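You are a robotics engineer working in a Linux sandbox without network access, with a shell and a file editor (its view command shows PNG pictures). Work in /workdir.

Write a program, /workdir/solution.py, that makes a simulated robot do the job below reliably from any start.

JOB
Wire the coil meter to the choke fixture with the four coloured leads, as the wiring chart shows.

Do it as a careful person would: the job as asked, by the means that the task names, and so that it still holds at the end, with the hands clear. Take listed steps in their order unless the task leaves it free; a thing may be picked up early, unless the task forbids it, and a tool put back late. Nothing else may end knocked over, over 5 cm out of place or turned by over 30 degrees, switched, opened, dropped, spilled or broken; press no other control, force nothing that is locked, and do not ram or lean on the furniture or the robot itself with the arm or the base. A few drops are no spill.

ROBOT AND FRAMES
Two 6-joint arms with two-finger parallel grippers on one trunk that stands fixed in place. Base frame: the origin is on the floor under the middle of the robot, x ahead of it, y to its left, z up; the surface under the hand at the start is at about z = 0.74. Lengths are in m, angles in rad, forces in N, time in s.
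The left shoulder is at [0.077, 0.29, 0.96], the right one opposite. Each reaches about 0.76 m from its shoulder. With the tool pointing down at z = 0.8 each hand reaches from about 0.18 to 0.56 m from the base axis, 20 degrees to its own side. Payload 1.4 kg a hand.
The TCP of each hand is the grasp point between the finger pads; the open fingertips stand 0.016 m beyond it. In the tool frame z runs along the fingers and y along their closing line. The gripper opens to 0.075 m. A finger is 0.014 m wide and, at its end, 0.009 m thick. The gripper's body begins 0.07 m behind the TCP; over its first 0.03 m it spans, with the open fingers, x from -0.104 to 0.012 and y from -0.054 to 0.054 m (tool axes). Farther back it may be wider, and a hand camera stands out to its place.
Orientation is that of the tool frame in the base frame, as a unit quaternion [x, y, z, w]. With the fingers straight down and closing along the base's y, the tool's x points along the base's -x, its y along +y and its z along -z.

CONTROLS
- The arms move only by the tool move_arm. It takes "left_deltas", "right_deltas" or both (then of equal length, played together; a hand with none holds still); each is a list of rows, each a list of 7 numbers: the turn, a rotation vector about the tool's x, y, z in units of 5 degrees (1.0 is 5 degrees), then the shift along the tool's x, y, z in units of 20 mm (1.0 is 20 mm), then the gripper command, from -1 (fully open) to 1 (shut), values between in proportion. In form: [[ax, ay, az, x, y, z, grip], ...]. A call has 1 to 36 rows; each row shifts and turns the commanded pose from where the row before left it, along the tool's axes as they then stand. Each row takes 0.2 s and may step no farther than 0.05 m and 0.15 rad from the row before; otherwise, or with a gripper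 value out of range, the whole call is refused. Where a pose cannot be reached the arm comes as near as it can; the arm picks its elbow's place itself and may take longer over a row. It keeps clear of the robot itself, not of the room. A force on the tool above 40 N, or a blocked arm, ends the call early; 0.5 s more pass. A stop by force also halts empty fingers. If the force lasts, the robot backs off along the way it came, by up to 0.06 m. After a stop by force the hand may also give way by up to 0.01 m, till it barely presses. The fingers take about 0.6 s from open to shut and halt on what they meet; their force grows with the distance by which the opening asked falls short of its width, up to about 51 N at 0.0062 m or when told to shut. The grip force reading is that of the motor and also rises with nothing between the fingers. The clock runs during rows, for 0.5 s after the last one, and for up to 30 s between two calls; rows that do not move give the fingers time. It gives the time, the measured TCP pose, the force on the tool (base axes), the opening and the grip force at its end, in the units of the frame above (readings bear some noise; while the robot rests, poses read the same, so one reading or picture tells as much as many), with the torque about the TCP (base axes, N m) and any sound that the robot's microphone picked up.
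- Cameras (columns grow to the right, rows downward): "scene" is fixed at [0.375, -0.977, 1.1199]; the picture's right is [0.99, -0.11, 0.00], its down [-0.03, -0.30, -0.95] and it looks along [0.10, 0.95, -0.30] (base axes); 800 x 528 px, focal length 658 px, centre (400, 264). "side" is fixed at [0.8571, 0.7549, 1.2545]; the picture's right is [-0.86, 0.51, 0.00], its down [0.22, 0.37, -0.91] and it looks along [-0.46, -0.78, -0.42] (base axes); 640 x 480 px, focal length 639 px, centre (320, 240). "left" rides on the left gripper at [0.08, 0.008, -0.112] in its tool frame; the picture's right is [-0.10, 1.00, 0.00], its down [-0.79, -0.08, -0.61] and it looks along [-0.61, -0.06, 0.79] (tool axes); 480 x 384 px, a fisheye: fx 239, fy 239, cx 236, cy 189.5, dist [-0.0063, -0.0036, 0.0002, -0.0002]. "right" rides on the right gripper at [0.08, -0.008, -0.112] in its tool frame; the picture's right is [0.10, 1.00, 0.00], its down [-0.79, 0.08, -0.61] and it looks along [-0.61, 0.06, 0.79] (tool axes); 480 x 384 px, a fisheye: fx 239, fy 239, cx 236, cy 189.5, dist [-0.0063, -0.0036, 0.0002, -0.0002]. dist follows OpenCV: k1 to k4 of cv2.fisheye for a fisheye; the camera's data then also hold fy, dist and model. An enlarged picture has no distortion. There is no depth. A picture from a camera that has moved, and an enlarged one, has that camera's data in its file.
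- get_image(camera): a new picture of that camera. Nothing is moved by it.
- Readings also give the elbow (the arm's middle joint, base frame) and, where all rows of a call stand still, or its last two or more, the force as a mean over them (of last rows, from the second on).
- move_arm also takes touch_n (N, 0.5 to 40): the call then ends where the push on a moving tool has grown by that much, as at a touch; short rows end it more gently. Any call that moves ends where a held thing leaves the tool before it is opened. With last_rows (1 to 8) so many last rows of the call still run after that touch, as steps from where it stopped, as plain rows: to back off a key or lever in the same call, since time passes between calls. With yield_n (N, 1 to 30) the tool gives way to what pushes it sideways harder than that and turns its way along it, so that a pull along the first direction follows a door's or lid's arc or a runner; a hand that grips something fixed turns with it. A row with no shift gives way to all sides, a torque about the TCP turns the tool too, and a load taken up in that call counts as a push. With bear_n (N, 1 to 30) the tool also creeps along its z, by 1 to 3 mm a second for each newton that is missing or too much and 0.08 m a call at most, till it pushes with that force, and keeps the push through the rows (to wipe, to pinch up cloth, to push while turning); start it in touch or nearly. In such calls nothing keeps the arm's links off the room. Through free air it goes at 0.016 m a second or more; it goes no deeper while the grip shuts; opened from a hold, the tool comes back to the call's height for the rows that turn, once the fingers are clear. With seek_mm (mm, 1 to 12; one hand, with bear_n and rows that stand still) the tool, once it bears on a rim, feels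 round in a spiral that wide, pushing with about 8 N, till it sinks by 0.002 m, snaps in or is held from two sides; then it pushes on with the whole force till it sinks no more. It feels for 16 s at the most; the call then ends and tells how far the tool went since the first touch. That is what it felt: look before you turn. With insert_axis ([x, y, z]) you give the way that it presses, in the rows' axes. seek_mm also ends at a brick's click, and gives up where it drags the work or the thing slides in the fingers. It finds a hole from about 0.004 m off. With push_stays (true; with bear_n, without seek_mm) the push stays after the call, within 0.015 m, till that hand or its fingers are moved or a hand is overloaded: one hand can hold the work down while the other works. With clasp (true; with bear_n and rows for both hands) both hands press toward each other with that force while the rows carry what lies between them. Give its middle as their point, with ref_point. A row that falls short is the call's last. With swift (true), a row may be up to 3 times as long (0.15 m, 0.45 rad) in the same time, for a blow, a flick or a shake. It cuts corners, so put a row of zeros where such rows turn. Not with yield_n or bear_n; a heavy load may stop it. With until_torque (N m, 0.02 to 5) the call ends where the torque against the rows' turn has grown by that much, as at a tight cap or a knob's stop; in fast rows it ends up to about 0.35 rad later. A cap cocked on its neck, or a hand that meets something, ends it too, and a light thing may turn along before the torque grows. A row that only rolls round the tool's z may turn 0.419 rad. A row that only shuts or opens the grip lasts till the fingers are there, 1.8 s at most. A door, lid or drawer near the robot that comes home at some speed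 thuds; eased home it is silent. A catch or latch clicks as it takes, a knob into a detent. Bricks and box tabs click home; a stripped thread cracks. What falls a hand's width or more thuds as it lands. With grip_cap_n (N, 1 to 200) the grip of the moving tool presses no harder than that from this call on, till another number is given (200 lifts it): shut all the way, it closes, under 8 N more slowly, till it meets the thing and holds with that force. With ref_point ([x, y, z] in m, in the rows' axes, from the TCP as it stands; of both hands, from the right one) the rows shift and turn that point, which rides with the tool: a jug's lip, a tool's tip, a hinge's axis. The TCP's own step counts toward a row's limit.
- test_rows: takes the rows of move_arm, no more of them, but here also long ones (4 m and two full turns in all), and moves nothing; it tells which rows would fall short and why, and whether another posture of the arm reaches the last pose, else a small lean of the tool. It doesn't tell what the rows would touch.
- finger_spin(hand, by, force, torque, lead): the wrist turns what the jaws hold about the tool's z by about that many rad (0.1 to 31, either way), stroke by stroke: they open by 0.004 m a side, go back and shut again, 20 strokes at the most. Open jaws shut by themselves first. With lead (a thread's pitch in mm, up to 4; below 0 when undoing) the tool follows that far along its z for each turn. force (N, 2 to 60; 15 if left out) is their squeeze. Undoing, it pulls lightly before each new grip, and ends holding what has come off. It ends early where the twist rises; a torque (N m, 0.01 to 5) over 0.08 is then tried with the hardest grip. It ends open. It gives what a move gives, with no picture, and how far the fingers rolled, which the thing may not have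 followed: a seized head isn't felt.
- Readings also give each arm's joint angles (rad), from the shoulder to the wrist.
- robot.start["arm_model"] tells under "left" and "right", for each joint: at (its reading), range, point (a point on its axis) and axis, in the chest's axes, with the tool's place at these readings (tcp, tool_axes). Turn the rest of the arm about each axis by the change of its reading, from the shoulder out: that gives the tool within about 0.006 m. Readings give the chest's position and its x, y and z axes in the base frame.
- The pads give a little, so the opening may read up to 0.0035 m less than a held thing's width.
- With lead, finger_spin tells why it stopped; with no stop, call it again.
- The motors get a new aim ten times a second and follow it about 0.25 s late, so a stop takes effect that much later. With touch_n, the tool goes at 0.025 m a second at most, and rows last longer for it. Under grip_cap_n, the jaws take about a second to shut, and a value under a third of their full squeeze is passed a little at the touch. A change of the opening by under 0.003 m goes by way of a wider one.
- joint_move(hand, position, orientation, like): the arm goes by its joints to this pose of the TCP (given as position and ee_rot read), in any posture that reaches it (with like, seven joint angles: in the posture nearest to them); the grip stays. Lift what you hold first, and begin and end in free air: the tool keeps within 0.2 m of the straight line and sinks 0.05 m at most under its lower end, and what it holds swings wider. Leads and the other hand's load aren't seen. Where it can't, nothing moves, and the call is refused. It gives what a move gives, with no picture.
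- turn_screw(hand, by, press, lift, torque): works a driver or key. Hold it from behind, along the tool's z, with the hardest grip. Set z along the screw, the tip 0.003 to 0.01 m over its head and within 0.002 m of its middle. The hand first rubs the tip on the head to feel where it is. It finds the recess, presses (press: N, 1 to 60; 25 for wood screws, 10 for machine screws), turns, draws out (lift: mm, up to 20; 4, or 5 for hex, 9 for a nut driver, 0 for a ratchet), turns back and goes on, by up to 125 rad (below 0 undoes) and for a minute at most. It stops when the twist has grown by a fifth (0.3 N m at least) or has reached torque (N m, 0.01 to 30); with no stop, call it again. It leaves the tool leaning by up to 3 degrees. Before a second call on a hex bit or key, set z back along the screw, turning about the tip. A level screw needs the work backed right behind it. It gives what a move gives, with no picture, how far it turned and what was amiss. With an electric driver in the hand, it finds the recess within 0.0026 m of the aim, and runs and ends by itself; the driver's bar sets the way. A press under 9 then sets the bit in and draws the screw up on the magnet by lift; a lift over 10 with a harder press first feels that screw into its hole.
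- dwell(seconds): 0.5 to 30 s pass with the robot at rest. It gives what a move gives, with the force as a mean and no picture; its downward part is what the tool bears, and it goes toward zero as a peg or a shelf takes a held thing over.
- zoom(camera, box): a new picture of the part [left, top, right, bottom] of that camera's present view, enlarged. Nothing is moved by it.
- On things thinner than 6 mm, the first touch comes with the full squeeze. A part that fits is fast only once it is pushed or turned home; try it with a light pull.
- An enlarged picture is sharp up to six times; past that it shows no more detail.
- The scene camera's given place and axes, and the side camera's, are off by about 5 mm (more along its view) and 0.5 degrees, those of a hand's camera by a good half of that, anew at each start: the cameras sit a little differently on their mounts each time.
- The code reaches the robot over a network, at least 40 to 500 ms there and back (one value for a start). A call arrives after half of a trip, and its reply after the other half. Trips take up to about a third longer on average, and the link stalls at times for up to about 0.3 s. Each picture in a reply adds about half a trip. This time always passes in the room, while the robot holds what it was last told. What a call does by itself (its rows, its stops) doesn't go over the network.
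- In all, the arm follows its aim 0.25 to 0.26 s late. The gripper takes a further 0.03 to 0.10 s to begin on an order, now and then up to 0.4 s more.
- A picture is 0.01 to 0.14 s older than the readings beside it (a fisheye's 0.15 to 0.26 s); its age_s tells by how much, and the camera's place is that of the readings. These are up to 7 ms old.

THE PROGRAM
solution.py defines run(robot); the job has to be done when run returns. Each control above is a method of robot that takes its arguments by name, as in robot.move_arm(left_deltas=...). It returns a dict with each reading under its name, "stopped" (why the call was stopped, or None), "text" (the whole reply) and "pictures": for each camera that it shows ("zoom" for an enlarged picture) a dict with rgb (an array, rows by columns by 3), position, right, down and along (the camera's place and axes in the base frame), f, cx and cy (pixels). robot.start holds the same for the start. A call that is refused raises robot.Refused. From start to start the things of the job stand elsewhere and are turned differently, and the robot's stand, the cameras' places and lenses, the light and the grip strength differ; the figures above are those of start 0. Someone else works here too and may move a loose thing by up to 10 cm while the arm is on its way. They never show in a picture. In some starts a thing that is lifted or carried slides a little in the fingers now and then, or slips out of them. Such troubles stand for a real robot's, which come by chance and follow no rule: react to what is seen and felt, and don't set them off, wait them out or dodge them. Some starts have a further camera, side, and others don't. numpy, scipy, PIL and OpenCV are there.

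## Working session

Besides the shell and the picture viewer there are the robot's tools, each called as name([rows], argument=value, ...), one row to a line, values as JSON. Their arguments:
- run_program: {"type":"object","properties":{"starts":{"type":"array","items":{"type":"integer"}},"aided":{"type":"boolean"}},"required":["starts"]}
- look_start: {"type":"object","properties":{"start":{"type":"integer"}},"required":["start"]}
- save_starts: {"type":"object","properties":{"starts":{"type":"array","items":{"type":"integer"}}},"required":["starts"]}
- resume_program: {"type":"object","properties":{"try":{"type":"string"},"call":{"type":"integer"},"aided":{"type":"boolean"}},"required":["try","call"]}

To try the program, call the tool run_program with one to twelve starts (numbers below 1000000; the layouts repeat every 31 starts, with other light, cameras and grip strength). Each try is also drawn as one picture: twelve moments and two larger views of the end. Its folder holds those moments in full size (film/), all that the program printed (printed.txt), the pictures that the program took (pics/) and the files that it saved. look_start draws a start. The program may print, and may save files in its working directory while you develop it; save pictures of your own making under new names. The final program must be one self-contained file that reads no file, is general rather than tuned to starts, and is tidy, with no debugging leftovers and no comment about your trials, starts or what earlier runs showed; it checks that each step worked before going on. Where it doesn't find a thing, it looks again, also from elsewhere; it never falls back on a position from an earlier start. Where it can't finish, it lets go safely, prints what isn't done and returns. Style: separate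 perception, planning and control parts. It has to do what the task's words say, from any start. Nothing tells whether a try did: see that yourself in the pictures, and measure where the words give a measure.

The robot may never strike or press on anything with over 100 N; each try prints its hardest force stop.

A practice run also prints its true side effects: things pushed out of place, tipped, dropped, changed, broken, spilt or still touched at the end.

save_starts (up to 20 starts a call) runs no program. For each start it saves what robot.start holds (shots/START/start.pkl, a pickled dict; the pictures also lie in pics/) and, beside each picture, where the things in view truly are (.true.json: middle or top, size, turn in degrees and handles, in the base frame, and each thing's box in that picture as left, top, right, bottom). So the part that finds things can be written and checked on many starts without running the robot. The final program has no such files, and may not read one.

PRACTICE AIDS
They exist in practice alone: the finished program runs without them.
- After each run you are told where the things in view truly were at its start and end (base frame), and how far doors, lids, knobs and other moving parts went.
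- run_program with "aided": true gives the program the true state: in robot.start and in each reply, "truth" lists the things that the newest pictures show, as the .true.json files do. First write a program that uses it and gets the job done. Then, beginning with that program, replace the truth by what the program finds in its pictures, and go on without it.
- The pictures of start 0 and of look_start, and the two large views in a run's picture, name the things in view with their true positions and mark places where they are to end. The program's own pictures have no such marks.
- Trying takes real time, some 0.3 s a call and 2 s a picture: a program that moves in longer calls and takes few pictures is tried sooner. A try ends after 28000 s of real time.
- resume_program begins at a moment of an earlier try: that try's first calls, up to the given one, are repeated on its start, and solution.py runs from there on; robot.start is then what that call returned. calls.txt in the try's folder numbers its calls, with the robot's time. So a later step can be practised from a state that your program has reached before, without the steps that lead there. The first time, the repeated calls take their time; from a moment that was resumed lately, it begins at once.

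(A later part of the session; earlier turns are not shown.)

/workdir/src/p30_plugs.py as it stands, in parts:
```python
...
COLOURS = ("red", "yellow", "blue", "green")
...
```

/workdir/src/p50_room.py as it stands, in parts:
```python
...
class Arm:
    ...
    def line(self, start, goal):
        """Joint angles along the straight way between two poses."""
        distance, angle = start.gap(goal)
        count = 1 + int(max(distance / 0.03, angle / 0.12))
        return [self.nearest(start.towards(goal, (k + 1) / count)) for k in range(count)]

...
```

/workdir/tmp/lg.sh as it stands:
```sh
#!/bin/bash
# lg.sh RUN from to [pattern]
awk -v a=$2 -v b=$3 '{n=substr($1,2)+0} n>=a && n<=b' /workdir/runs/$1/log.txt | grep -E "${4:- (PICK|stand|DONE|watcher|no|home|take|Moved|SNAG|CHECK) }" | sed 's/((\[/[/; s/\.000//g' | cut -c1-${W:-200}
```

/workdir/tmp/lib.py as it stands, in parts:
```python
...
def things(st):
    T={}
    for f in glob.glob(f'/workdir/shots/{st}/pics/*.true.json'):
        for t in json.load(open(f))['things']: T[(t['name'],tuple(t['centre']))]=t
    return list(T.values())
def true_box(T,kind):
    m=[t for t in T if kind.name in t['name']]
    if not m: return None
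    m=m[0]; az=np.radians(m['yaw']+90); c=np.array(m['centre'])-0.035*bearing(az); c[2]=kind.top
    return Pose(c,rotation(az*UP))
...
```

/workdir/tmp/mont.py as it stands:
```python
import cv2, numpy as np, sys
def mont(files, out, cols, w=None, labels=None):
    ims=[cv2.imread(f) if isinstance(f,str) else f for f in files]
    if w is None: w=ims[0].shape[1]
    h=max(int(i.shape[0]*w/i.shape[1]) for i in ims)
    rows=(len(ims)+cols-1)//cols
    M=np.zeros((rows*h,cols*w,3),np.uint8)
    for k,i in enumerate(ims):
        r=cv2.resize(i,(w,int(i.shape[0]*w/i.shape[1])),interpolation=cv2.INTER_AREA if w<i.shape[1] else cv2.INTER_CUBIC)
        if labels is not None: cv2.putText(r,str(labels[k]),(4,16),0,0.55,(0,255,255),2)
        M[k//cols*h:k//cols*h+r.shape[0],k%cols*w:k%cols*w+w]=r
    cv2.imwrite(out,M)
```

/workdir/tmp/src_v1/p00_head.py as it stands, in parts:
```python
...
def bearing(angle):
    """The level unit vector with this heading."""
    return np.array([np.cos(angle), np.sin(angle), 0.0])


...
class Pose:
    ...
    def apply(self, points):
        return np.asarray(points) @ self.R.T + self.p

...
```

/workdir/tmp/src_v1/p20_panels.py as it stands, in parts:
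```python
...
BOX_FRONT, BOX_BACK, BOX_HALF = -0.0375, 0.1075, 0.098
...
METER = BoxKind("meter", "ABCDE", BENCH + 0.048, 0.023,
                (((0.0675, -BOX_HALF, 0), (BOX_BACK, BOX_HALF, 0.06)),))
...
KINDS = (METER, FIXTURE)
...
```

View /workdir/tmp/a.png

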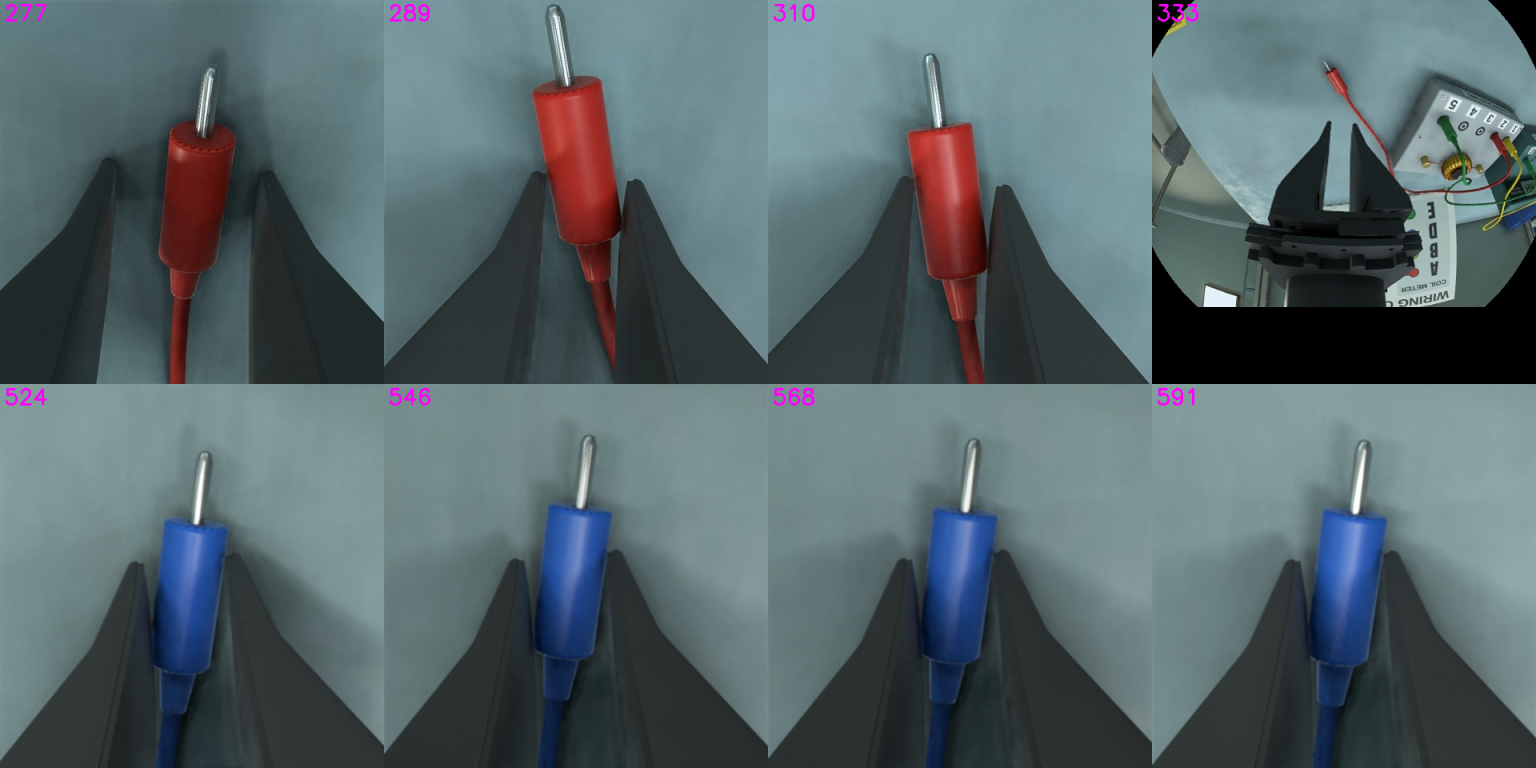

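```bash
cd /workdir; for s in 27 3 14; do echo == $s; W=170 tmp/lg.sh 017_start$s 0 700 " (PICK|DONE|SNAG|DRAW|NOPICK|TUG) " | sed 's/\] -*[0-9.]* [0-9.]*)/]/g' | cut -c1-135; done
```

```text
== 27
#25 53s PICK green fixture right [0.347 -0.367 0.745] (-0.559 False) False None [0.340 -0.360 0.746] ([0.334 -0.403 0.746])
#59 118s DONE green fixture -0.435 [0.449 -0.145 0.786] ([0.359 -0.407 0.747])
#63 126s PICK green meter right [0.368 -0.410 0.745] (-0.559 False) False None [0.449 -0.145 0.786] ([0.359 -0.407 0.747])
#102 200s DONE green meter -0.527 [0.449 -0.145 0.786] ([0.453 0.093 0.800])
#106 209s PICK yellow meter left [0.286 0.457 0.746] (-0.559 False) False None [0.306 0.494 0.746] ([0.287 0.454 0.746])
#140 276s DONE yellow meter -0.173 [0.305 0.489 0.747] ([0.454 0.201 0.800])
#144 284s PICK yellow fixture left [0.306 0.493 0.746] (-0.559 False) False None [0.306 0.489 0.747] ([0.453 0.201 0.800])
#183 361s DONE yellow fixture 0.367 [0.438 -0.001 0.786] ([0.453 0.201 0.800])
#187 369s PICK blue meter left [0.423 0.346 0.745] (0 False) True ([0.355 0.423 0.746] 180.0) [0.411 0.381 0.747] ([0.421 0.338 0.747])
#236 458s DONE blue meter 0.052 [0.390 0.385 0.747] ([0.454 0.129 0.800])
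#240 466s PICK blue fixture left [0.393 0.390 0.746] (0 False) True ([0.385 0.393 0.746] 165.0) [0.390 0.385 0.747] ([0.453 0.129 0.800
#306 590s PICK blue fixture left [0.410 0.397 0.745] (0 False) True ([0.370 0.363 0.746] 180.0) [0.408 0.391 0.747] ([0.453 0.129 0.800
#366 694s DONE blue fixture -0.856 [0.446 -0.109 0.786] ([0.453 0.129 0.800])
#370 703s PICK red fixture right [0.339 -0.204 0.744] (-0.559 False) False None [0.355 -0.170 0.747] ([0.333 -0.208 0.747])
#405 768s DONE red fixture -0.045 [0.350 -0.162 0.747] ([0.440 -0.037 0.786])
#409 775s PICK red meter left [0.356 -0.164 0.745] (0.419 False) True ([0.295 0.063 0.746] 105.0) [0.349 -0.163 0.747] ([0.440 -0.037 0
#447 842s PICK red meter left [0.302 0.048 0.746] (0 False) True ([0.280 0.153 0.746] 120.0) [0.298 0.052 0.747] ([0.440 -0.037 0.786])
#468 876s PICK red meter left [0.329 0.095 0.745] (0 False) True ([0.295 0.093 0.746] 105.0) [0.326 0.098 0.746] ([0.440 -0.037 0.786])
#489 912s PICK red meter left [0.307 0.074 0.745] (0 False) True ([0.280 0.063 0.746] 105.0) [0.304 0.079 0.746] ([0.440 -0.037 0.786])
#546 1014s DONE red meter 0.057 [0.454 0.237 0.800] ([0.439 -0.037 0.786])
== 3
#27 51s PICK yellow meter left [0.380 0.434 0.745] (0 False) True ([0.365 0.389 0.746] 180.0) [0.363 0.473 0.746] ([0.371 0.430 0.746])
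#77 133s DONE yellow meter -0.016 [0.413 0.437 0.747] ([0.504 0.151 0.801])
#81 141s PICK yellow fixture left [0.422 0.439 0.745] (-0.559 False) False None [0.414 0.438 0.747] ([0.503 0.151 0.801])
#121 208s DONE yellow fixture -0.264 [0.473 -0.039 0.786] ([0.503 0.151 0.801])
#125 216s PICK green fixture right [0.341 -0.394 0.746] (-0.559 False) False None [0.336 -0.393 0.746] ([0.335 -0.415 0.746])
#165 282s DONE green fixture -1.034 [0.485 -0.183 0.786] ([0.356 -0.414 0.747])
#169 290s PICK green meter right [0.364 -0.416 0.746] (-0.559 False) False None [0.485 -0.183 0.786] ([0.357 -0.414 0.747])
#217 375s DONE green meter 0.173 [0.485 -0.183 0.786] ([0.504 0.043 0.800])
#221 383s PICK red fixture right [0.383 -0.237 0.744] (0 False) True ([0.335 -0.301 0.746] 180.0) [0.375 -0.233 0.747] ([0.377 -0.261 0
#242 413s PICK red fixture right [0.372 -0.314 0.745] (0 False) True ([0.380 -0.361 0.746] -150.0) [0.332 -0.296 0.746] ([0.366 -0.314 
#266 445s PICK red fixture right [0.400 -0.344 0.743] (0 False) True ([0.440 -0.361 0.746] -135.0) [0.404 -0.358 0.747] ([0.393 -0.342 
#275 459s NOPICK red fixture [0.405 -0.358 0.747] ([0.393 -0.342 0.747])
#278 462s NOPICK red meter [0.405 -0.358 0.747] ([0.393 -0.342 0.747])
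#282 470s PICK blue meter left [0.417 0.264 0.745] (0 False) True ([0.365 0.239 0.746] 105.0) [0.435 0.301 0.747] ([0.408 0.266 0.747])
#290 481s SNAG 23.2 [0.433 0.255 0.800]
#296 488s DRAW blue [0.331 0.512 1.072] ([0.416 0.258 0.745] (0.419 False))
#305 501s TUG 10.4 [0.420 0.254 0.784]
#306 503s TUG 16.1 [0.415 0.267 0.811]
#307 505s TUG 17.8 [0.408 0.292 0.839]
#308 506s TUG 19.6 [0.394 0.314 0.864]
#309 508s TUG 21.5 [0.384 0.338 0.890]
#310 510s TUG 22.5 [0.374 0.364 0.916]
#311 512s TUG 23.2 [0.365 0.390 0.944]
#312 514s TUG 26.5 [0.357 0.412 0.971]
#313 515s TUG 25.1 [0.349 0.439 1.001]
#314 517s TUG 2.7 [0.343 0.483 1.039]
#327 538s PICK blue meter left [0.337 0.487 0.745] (-0.559 False) False None [0.410 0.381 0.747] ([0.327 0.485 0.747])
#373 612s DONE blue meter -0.547 [0.413 0.361 0.747] ([0.477 0.075 0.800])
#377 620s PICK blue fixture left [0.421 0.361 0.745] (0 False) True ([0.440 0.389 0.746] 135.0) [0.413 0.361 0.747] ([0.477 0.075 0.800
#399 654s PICK blue fixture left [0.449 0.383 0.745] (0 False) True ([0.395 0.359 0.746] 150.0) [0.441 0.382 0.747] ([0.478 0.075 0.800
#419 684s PICK blue fixture left [0.422 0.344 0.745] (0 False) True ([0.350 0.299 0.746] 180.0) [0.414 0.343 0.746] ([0.478 0.075 0.800
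#439 714s PICK blue fixture left [0.437 0.320 0.741] (0.209 False) True ([0.365 0.359 0.746] 180.0) [0.428 0.317 0.746] ([0.478 0.075 0
#491 813s PICK blue fixture left [0.373 0.361 0.746] (-0.559 False) False None [0.366 0.359 0.747] ([0.478 0.075 0.800])
#561 908s DONE blue fixture -1.072 [0.482 -0.147 0.786] ([0.478 0.075 0.800])
#571 929s PICK red fixture right [0.404 -0.336 0.743] (-0.209 False) True ([0.350 -0.331 0.746] -135.0) [0.409 -0.351 0.747] ([0.398 -0
#580 944s PICK red fixture right [0.439 -0.313 0.736] (0 False) True ([0.380 -0.271 0.746] 165.0) [0.409 -0.351 0.747] ([0.399 -0.336 0
#592 958s PICK red fixture right [0.404 -0.336 0.743] (0.209 False) True ([0.440 -0.361 0.746] -135.0) [0.409 -0.351 0.747] ([0.399 -0.
== 14
#24 50s PICK yellow meter left [0.443 0.472 0.748] (0 False) True ([0.353 0.426 0.746] 180.0) [0.419 0.509 0.746] ([0.433 0.467 0.746])
#77 143s DONE yellow meter -0.184 [0.435 0.468 0.747] ([0.454 0.151 0.801])
#81 151s PICK yellow fixture left [0.447 0.465 0.746] (-0.559 False) False None [0.435 0.467 0.747] ([0.454 0.151 0.801])
#150 258s DONE yellow fixture -0.534 [0.503 -0.034 0.786] ([0.453 0.151 0.801])
#154 266s PICK green fixture right [0.324 -0.336 0.744] (-0.559 False) False None [0.313 -0.338 0.746] ([0.333 -0.377 0.746])
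#187 329s DONE green fixture -0.453 [0.500 -0.177 0.787] ([0.344 -0.389 0.747])
#191 337s PICK green meter right [0.357 -0.391 0.745] (-0.559 False) False None [0.500 -0.177 0.787] ([0.345 -0.390 0.747])
#229 407s DONE green meter -0.447 [0.499 -0.177 0.787] ([0.454 0.043 0.800])
#233 414s PICK red fixture right [0.294 -0.223 0.745] (-0.559 False) False None [0.283 -0.219 0.747] ([0.296 -0.261 0.747])
#242 429s SNAG 19.7 [0.338 -0.207 0.862]
#248 438s DRAW red [0.330 -0.504 1.072] ([0.294 -0.222 0.746] (0.209 False))
#257 451s TUG 4.0 [0.295 -0.223 0.786]
#258 454s TUG 22.6 [0.316 -0.242 0.822]
#259 455s TUG 2.5 [0.299 -0.276 0.845]
#270 472s PICK red fixture right [0.304 -0.265 0.746] (-0.559 False) False None [0.326 -0.356 0.747] ([0.294 -0.259 0.747])
#283 496s SNAG 37.5 [0.490 -0.098 0.890]
#289 507s DRAW red [0.331 -0.504 1.072] ([0.313 -0.246 0.746] (0.419 False))
#308 527s PICK red fixture right [0.314 -0.246 0.746] (-0.559 False) False None [0.627 -0.260 0.747] ([0.302 -0.242 0.749])
#331 561s PICK red fixture right [0.314 -0.265 0.745] (-0.559 False) False None [0.627 -0.260 0.747] ([0.303 -0.261 0.747])
#340 576s SNAG 18.4 [0.340 -0.266 0.891]
#346 584s DRAW red [0.331 -0.504 1.072] ([0.304 -0.269 0.746] (0.209 False))
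#354 597s TUG 2.4 [0.299 -0.270 0.785]
#355 598s TUG 2.7 [0.305 -0.285 0.815]
#356 600s TUG 13.5 [0.320 -0.308 0.845]
#357 602s TUG 17.9 [0.327 -0.331 0.873]
#358 604s TUG 18.5 [0.324 -0.346 0.896]
#367 617s PICK red fixture right [0.224 -0.238 0.742] (-0.559 False) False None [0.620 -0.261 0.747] ([0.212 -0.230 0.740])
#387 648s PICK red fixture right [0.227 -0.260 0.745] (-0.559 False) False None [0.620 -0.261 0.747] ([0.214 -0.252 0.743])
#396 665s SNAG 30.7 [0.257 -0.249 0.881]
#406 684s DRAW red [0.325 -0.498 1.072] None
#416 709s NOPICK red fixture [0.619 -0.262 0.747] ([0.210 -0.240 0.741])
#426 734s NOPICK red meter [0.619 -0.262 0.747] ([0.210 -0.240 0.741])
#429 741s PICK blue meter left [0.357 0.226 0.746] (0 False) True ([0.368 0.306 0.746] 180.0) [0.373 0.265 0.747] ([0.349 0.227 0.747])
#438 755s SNAG 19.9 [0.370 0.220 0.793]
#444 763s DRAW blue [0.282 0.512 1.072] ([0.358 0.225 0.746] (0.419 False))
#452 775s TUG 10.7 [0.361 0.222 0.786]
#453 777s TUG 11.7 [0.353 0.239 0.810]
#454 779s TUG 15.6 [0.346 0.262 0.836]
#455 781s TUG 17.2 [0.338 0.288 0.860]
#456 783s TUG 18.2 [0.330 0.314 0.885]
#457 785s TUG 18.0 [0.326 0.335 0.906]
#458 787s TUG 20.2 [0.318 0.361 0.929]
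#459 789s TUG 20.7 [0.311 0.386 0.956]
#460 790s TUG 27.9 [0.307 0.408 0.978]
#461 792s TUG 27.7 [0.299 0.433 1.002]
#462 794s TUG 29.6 [0.294 0.456 1.027]
#463 796s TUG 29.9 [0.286 0.486 1.057]
#475 817s PICK blue meter left [0.294 0.473 0.746] (-0.559 False) False None [0.580 0.253 0.748] ([0.284 0.472 0.746])
#511 881s DONE blue meter -0.681 [0.581 0.252 0.748] ([0.468 0.105 0.800])
#517 891s NOPICK blue fixture [0.581 0.252 0.748] ([0.468 0.105 0.800])
#528 913s NOPICK red fixture [0.618 -0.262 0.747] ([0.210 -0.237 0.741])
#546 947s PICK red meter right [0.222 -0.235 0.745] (-0.209 False) False ([0.278 -0.144 0.746] -150.0) [0.618 -0.262 0.747] ([0.210 -0.
#568 996s NOPICK red meter [0.618 -0.262 0.747] ([0.210 -0.236 0.741])
#571 1002s NOPICK blue fixture [0.581 0.252 0.748] ([0.468 0.105 0.800])
#592 1049s NOPICK red fixture [0.618 -0.262 0.747] ([0.210 -0.235 0.741])
#609 1088s NOPICK red meter [0.618 -0.262 0.747] ([0.210 -0.235 0.740])
#613 1096s NOPICK blue fixture [0.581 0.252 0.748] ([0.468 0.105 0.800])
```

View /workdir/runs/017_start3/film.png

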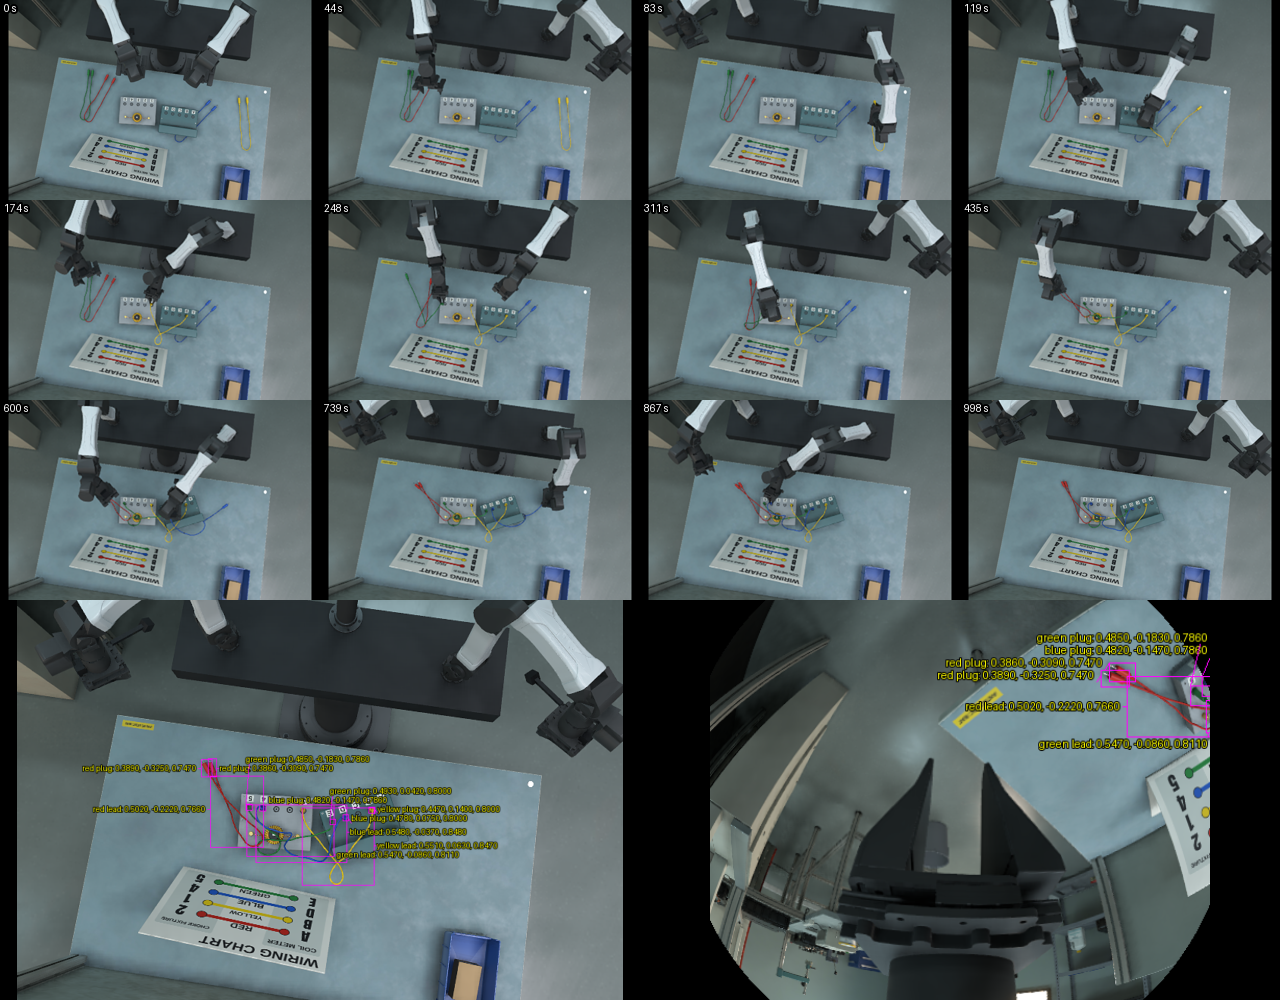

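```bash
cd /workdir; for s in 18 9; do echo == $s; W=170 tmp/lg.sh 017_start$s 0 700 " (PICK|DONE|SNAG|DRAW|NOPICK|TUG) " | sed 's/\] -*[0-9.]* [0-9.]*)/]/g' | cut -c1-125; done; grep -h -E "stopped|Stopped" runs/017_*/log.txt | cut -c1-250
```

```text
== 18
#24 48s PICK yellow meter left [0.335 0.341 0.746] (-0.559 False) False None [0.306 0.383 0.746] ([0.321 0.342 0.746])
#59 112s DONE yellow meter -0.028 [0.336 0.380 0.747] ([0.454 0.101 0.800])
#63 120s PICK yellow fixture left [0.353 0.374 0.746] (-0.559 False) False None [0.337 0.381 0.747] ([0.453 0.101 0.801])
#106 196s DONE yellow fixture -0.199 [0.454 -0.085 0.786] ([0.453 0.101 0.800])
#110 205s PICK green fixture right [0.296 -0.435 0.745] (-0.559 False) False None [0.296 -0.426 0.746] ([0.274 -0.464 0.746])
#144 266s DONE green fixture -0.543 [0.422 -0.225 0.786] ([0.289 -0.474 0.747])
#148 275s PICK green meter right [0.290 -0.482 0.746] (-0.559 False) False None [0.422 -0.225 0.786] ([0.290 -0.475 0.747])
#189 349s DONE green meter -0.277 [0.422 -0.225 0.786] ([0.454 -0.007 0.800])
#193 357s PICK red fixture right [0.282 -0.339 0.744] (-0.559 False) False None [0.278 -0.331 0.747] ([0.279 -0.375 0.747])
#227 420s DONE red fixture -0.332 [0.446 -0.120 0.786] ([0.291 -0.368 0.747])
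#231 428s PICK red meter right [0.294 -0.377 0.745] (-0.559 False) False None [0.446 -0.120 0.786] ([0.291 -0.370 0.747])
#273 501s DONE red meter -0.004 [0.446 -0.120 0.786] ([0.454 0.137 0.801])
#277 510s PICK blue meter left [0.425 0.229 0.745] (0.209 False) True ([0.317 0.273 0.746] 180.0) [0.433 0.278 0.747] ([0.411
#285 524s SNAG 24.0 [0.435 0.239 0.795]
#291 532s DRAW blue [0.288 0.457 1.072] ([0.426 0.231 0.744] (0.419 False))
#299 545s TUG 4.7 [0.425 0.231 0.783]
#300 547s TUG 25.6 [0.432 0.236 0.817]
#301 549s TUG 17.5 [0.408 0.259 0.841]
#302 550s TUG 16.6 [0.382 0.281 0.864]
#303 552s TUG 18.5 [0.367 0.304 0.890]
#304 554s TUG 3.7 [0.354 0.339 0.927]
#316 575s PICK blue meter left [0.350 0.336 0.744] (-0.559 False) False None [0.335 0.381 0.747] ([0.332 0.343 0.747])
#358 647s DONE blue meter -0.537 [0.369 0.339 0.747] ([0.423 0.034 0.800])
#362 655s PICK blue fixture left [0.383 0.332 0.746] (0 False) True ([0.377 0.333 0.746] 150.0) [0.369 0.339 0.747] ([0.423 0
#384 692s PICK blue fixture left [0.389 0.325 0.745] (0 False) True ([0.392 0.333 0.746] 150.0) [0.373 0.333 0.746] ([0.423 0
#407 729s PICK blue fixture left [0.398 0.329 0.745] (0 False) True ([0.392 0.333 0.746] 150.0) [0.382 0.337 0.746] ([0.423 0
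#433 771s PICK blue fixture left [0.399 0.332 0.745] (0 False) True ([0.392 0.333 0.746] 150.0) [0.384 0.340 0.746] ([0.423 0
#461 816s PICK blue fixture left [0.402 0.328 0.746] (0 False) True ([0.362 0.303 0.746] 165.0) [0.387 0.336 0.746] ([0.423 0
#483 856s PICK blue fixture left [0.371 0.300 0.745] (0 False) True ([0.362 0.303 0.746] 165.0) [0.356 0.307 0.747] ([0.423 0
#504 889s PICK blue fixture left [0.369 0.301 0.745] (0 False) True ([0.362 0.303 0.746] 165.0) [0.353 0.309 0.747] ([0.423 0
#526 924s PICK blue fixture left [0.369 0.299 0.745] (0 False) True ([0.362 0.303 0.746] 165.0) [0.353 0.307 0.747] ([0.423 0
#553 975s PICK blue fixture left [0.368 0.299 0.745] (0 False) True ([0.362 0.303 0.746] 165.0) [0.353 0.307 0.747] ([0.423 0
#565 993s PICK blue fixture left [0.368 0.301 0.745] (0.209 False) True ([0.362 0.303 0.746] 165.0) [0.353 0.307 0.747] ([0.4
#586 1026s PICK blue fixture left [0.365 0.304 0.745] (0.209 False) True ([0.362 0.303 0.746] 165.0) [0.350 0.311 0.746] ([0.
#606 1059s PICK blue fixture left [0.367 0.301 0.745] (0.209 False) True ([0.362 0.303 0.746] 165.0) [0.352 0.307 0.746] ([0.
== 9
#24 43s PICK yellow meter left [0.374 0.280 0.745] (-0.559 False) False None [0.383 0.321 0.746] ([0.363 0.285 0.746])
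#57 98s DONE yellow meter -0.126 [0.388 0.330 0.747] ([0.453 0.051 0.800])
#61 106s PICK yellow fixture left [0.401 0.320 0.745] (-0.559 False) False None [0.388 0.330 0.747] ([0.453 0.051 0.800])
#115 190s DONE yellow fixture 1.019 [0.432 -0.139 0.787] ([0.453 0.051 0.800])
#119 198s PICK green fixture right [0.369 -0.467 0.745] (0 False) True ([0.360 -0.414 0.746] 180.0) [0.386 -0.456 0.746] ([0.
#176 285s PICK green fixture right [0.358 -0.409 0.744] (-0.559 False) False None [0.370 -0.398 0.747] ([0.381 -0.495 0.747])
#207 336s DONE green fixture -0.325 [0.389 -0.276 0.787] ([0.381 -0.494 0.747])
#211 345s PICK green meter right [0.364 -0.505 0.745] (-0.559 False) False None [0.389 -0.276 0.787] ([0.381 -0.494 0.747])
#256 419s DONE green meter 0.394 [0.389 -0.276 0.787] ([0.454 -0.057 0.800])
#260 426s PICK blue meter left [0.337 0.133 0.744] (0.209 False) True ([0.300 0.186 0.746] 180.0) [0.342 0.166 0.747] ([0.329
#280 454s PICK blue meter left [0.374 0.186 0.737] (0 False) True ([0.345 0.216 0.746] 180.0) [0.367 0.194 0.747] ([0.331 0.1
#286 461s PICK blue meter left [0.378 0.181 0.744] (0.209 False) True ([0.330 0.216 0.746] 180.0) [0.367 0.194 0.747] ([0.331
#299 476s PICK blue meter left [0.372 0.184 0.745] (-0.209 False) True ([0.360 0.246 0.746] 150.0) [0.362 0.195 0.747] ([0.32
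#308 487s PICK blue meter left [0.373 0.184 0.744] (0.419 False) True ([0.360 0.246 0.746] 150.0) [0.362 0.195 0.747] ([0.326
#321 502s PICK blue meter left [0.366 0.182 0.745] (0 False) True ([0.360 0.246 0.746] 150.0) [0.355 0.195 0.748] ([0.319 0.1
#332 517s SNAG 21.2 [0.378 0.236 0.766]
#338 525s DRAW blue [0.282 0.403 1.072] ([0.376 0.172 0.743] (0.593 False))
#349 539s TUG 6.4 [0.363 0.176 0.788]
#350 540s TUG 5.2 [0.356 0.193 0.817]
#351 542s TUG 2.5 [0.349 0.218 0.851]
#352 544s TUG 4.6 [0.339 0.240 0.875]
#353 546s TUG 3.7 [0.332 0.260 0.902]
#354 547s TUG 4.6 [0.322 0.285 0.930]
#355 549s TUG 4.5 [0.314 0.307 0.958]
#356 551s TUG 5.3 [0.305 0.329 0.987]
#357 552s TUG 6.9 [0.298 0.350 1.014]
#358 554s TUG 8.7 [0.289 0.372 1.041]
#359 556s TUG 14.7 [0.280 0.389 1.068]
#370 573s PICK blue meter left [0.327 0.324 0.745] (-0.559 False) False None [0.315 0.380 0.747] ([0.313 0.332 0.747])
#422 661s DONE blue meter 1.050 [0.573 0.199 0.752] ([0.454 -0.021 0.800])
#428 672s NOPICK blue fixture [0.574 0.199 0.752] ([0.454 -0.021 0.800])
#432 679s PICK red fixture right [0.286 -0.341 0.745] (0 False) True ([0.315 -0.324 0.746] 135.0) [0.297 -0.335 0.747] ([0.31
#440 690s SNAG 18.3 [0.307 -0.335 0.807]
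#446 698s DRAW red [0.179 -0.635 1.029] ([0.285 -0.338 0.745] (0 False))
#454 708s TUG 12.2 [0.295 -0.332 0.783]
#455 710s TUG 25.4 [0.297 -0.354 0.810]
#456 711s TUG 19.8 [0.279 -0.380 0.832]
#457 713s TUG 8.7 [0.253 -0.412 0.858]
#469 728s PICK red fixture right [0.261 -0.396 0.743] (0 False) True ([0.300 -0.414 0.746] 180.0) [0.320 -0.446 0.747] ([0.27
#489 750s PICK red fixture right [0.273 -0.447 0.747] (0 True) False ([0.300 -0.504 0.746] -105.0) [0.289 -0.443 0.750] ([0.2
#508 776s PICK red fixture right [0.249 -0.375 0.745] (-0.209 False) True ([0.285 -0.384 0.746] 165.0) [0.337 -0.464 0.747] (
#516 786s SNAG 15.5 [0.264 -0.368 0.803]
#523 793s DRAW red [0.116 -0.637 0.975] ([0.249 -0.370 0.745] (-0.209 False))
#531 804s TUG 7.3 [0.254 -0.365 0.784]
#532 806s TUG 20.8 [0.254 -0.390 0.808]
#533 807s TUG 23.3 [0.242 -0.416 0.826]
#534 809s TUG 10.1 [0.213 -0.444 0.846]
#535 811s TUG 27.6 [0.205 -0.464 0.862]
#536 813s TUG 38.6 [0.193 -0.480 0.877]
#537 814s TUG 48.3 [0.180 -0.496 0.893]
#538 816s TUG 29.9 [0.157 -0.547 0.926]
#539 818s TUG 7.5 [0.138 -0.598 0.954]
#577 897s NOPICK red fixture [0.243 -0.482 0.008] ([-0.055 -0.462 0.007])
#607 962s NOPICK red meter [0.243 -0.482 0.008] ([-0.055 -0.462 0.007])
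#359 606s play right 5 [0.324 -0.379 0.929] strain 9.3 F (0.300 0.300 0.600) w 0.000 (heard: thud stopped in row 5 (right hand): the held thing left the tool; the commanded pose is now the measured one)
#560 986s play left 1 [0.368 0.299 0.754] strain 1.764 F (-0.600 -0.500 -0.100) w 0.024 (stops so far: 1, the hardest at 40 N stopped in row 1 (left hand): the force on the tool passed its limit at 40 N (the readings are from after the stop); the com
#284 469s play left 1 [0.267 0.318 0.755] strain 2.6 F (-0.100 0.400 -0.100) w 0.023 (stops so far: 1, the hardest at 40 N stopped in row 1 (left hand): the force on the tool passed its limit at 40 N (the readings are from after the stop); the comman
#318 512s play left 1 [0.297 0.310 0.755] strain 2.5 F (0.700 0.500 -0.500) w 0.016 (stops so far: 2, the hardest at 40 N stopped in row 1 (left hand): the force on the tool passed its limit at 40 N (the readings are from after the stop); the command
#126 198s play left 50 [0.537 -0.052 0.799] strain 2.5 F (-3.0 2.4 2.7) w 0.011 (heard: snap stops so far: 1 stopped in row 24 (left hand): the arm was blocked; the commanded pose is now the measured one)
#362 563s play left 1 [0.336 0.366 0.756] strain 1.014 F (-0.700 -0.100 1.700) w 0.026 (stops so far: 1, the hardest at 40 N stopped in row 1 (left hand): the force on the tool passed its limit at 40 N (the readings are from after the stop); the comm
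```

View /workdir/runs/017_start9/film.png

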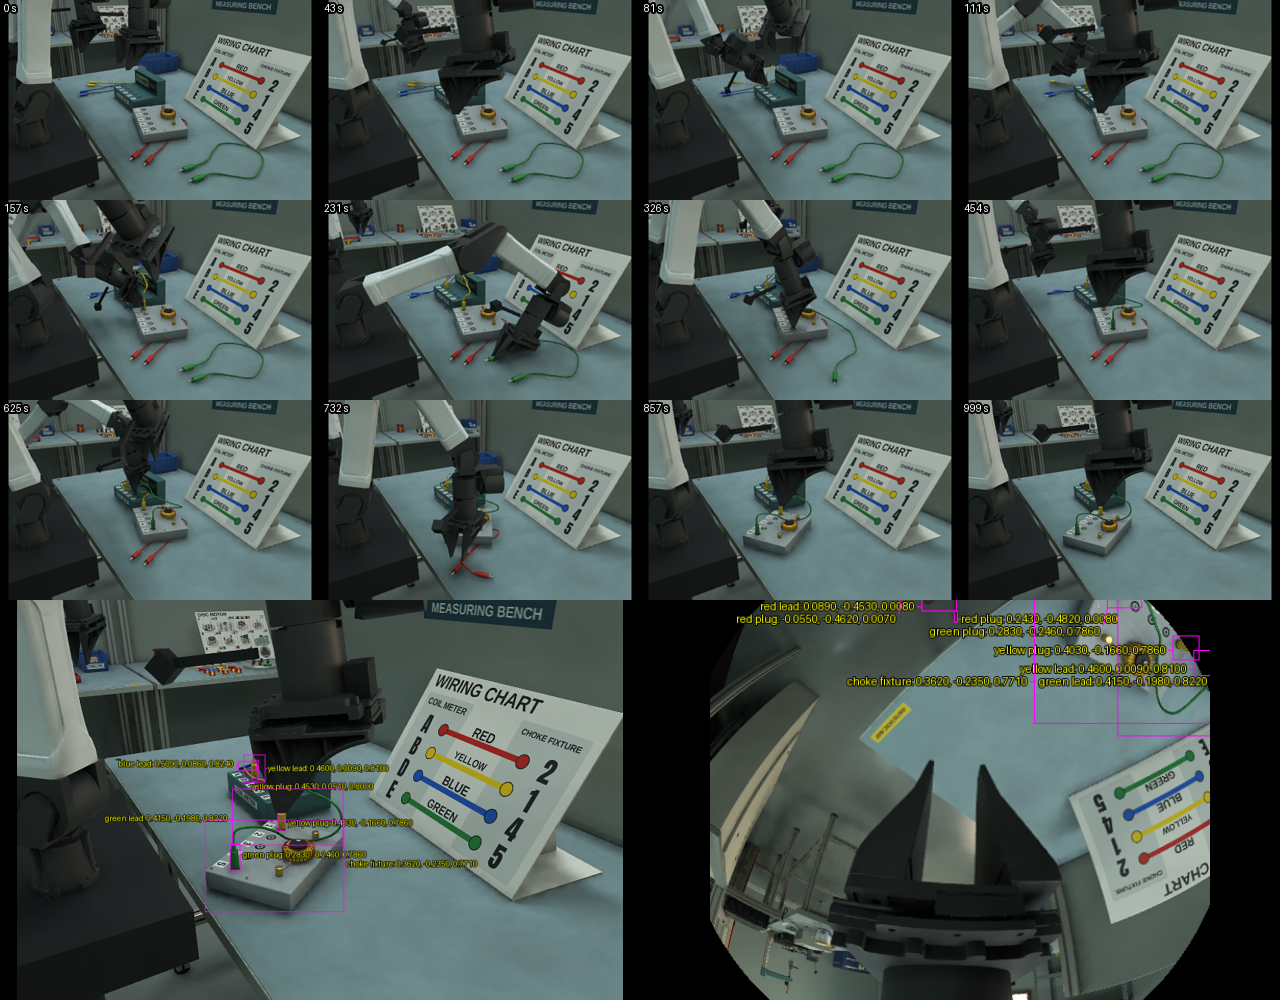

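```bash
cd /workdir/tmp; cat > t30.py <<'E'
from lib import *
C={'red':(0,0,220),'yellow':(0,190,220),'blue':(220,60,0),'green':(0,160,0)}
ims=[]
for st in range(31):
    T=things(st); S=330
    im=np.full((190,395,3),245,np.uint8)
    m=true_box(T,METER)
    y0=m.p[1] if m else 0.1
    def px(p): return (int((y0+0.49-p[1])*S),int((0.78-p[0])*S))
    if m: cv2.line(im,px([m.p[0]+.035-.25,y0+.48]),px([m.p[0]+.035-.25,y0-.71]),(150,150,150),1)
    for k in KINDS:
        b=true_box(T,k)
        if b: cv2.polylines(im,[np.array([px(b.apply([x,y,0])) for x,y in ((BOX_FRONT,-BOX_HALF),(BOX_FRONT,BOX_HALF),(BOX_BACK,BOX_HALF),(BOX_BACK,-BOX_HALF))])],True,(60,60,60),1,cv2.LINE_AA)
    for c in COLOURS:
        P=[t for t in T if t['name']==c+' plug']; L=[t for t in T if t['name']==c+' lead']
        for t in P:
            d=bearing(np.radians(t['yaw']+90)); p=np.array(t['centre'])
            cv2.line(im,px(p-.015*d),px(p+.015*d),C[c],4,cv2.LINE_AA); cv2.line(im,px(p),px(p+.28*d),C[c],1,cv2.LINE_AA)
        for t in L: cv2.circle(im,px(t['centre']),3,C[c],-1)
    for s in (.29,-.29): cv2.circle(im,px([.077,s]),int(.45*S),(200,200,200),1)
    cv2.putText(im,str(st),(3,18),0,.6,(0,0,0),2); cv2.rectangle(im,(0,0),(394,189),(0,0,0),1); ims.append(im)
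mont(ims,'/workdir/tmp/a.png',4)
E
python t30.py
```

```text
(no output)
```

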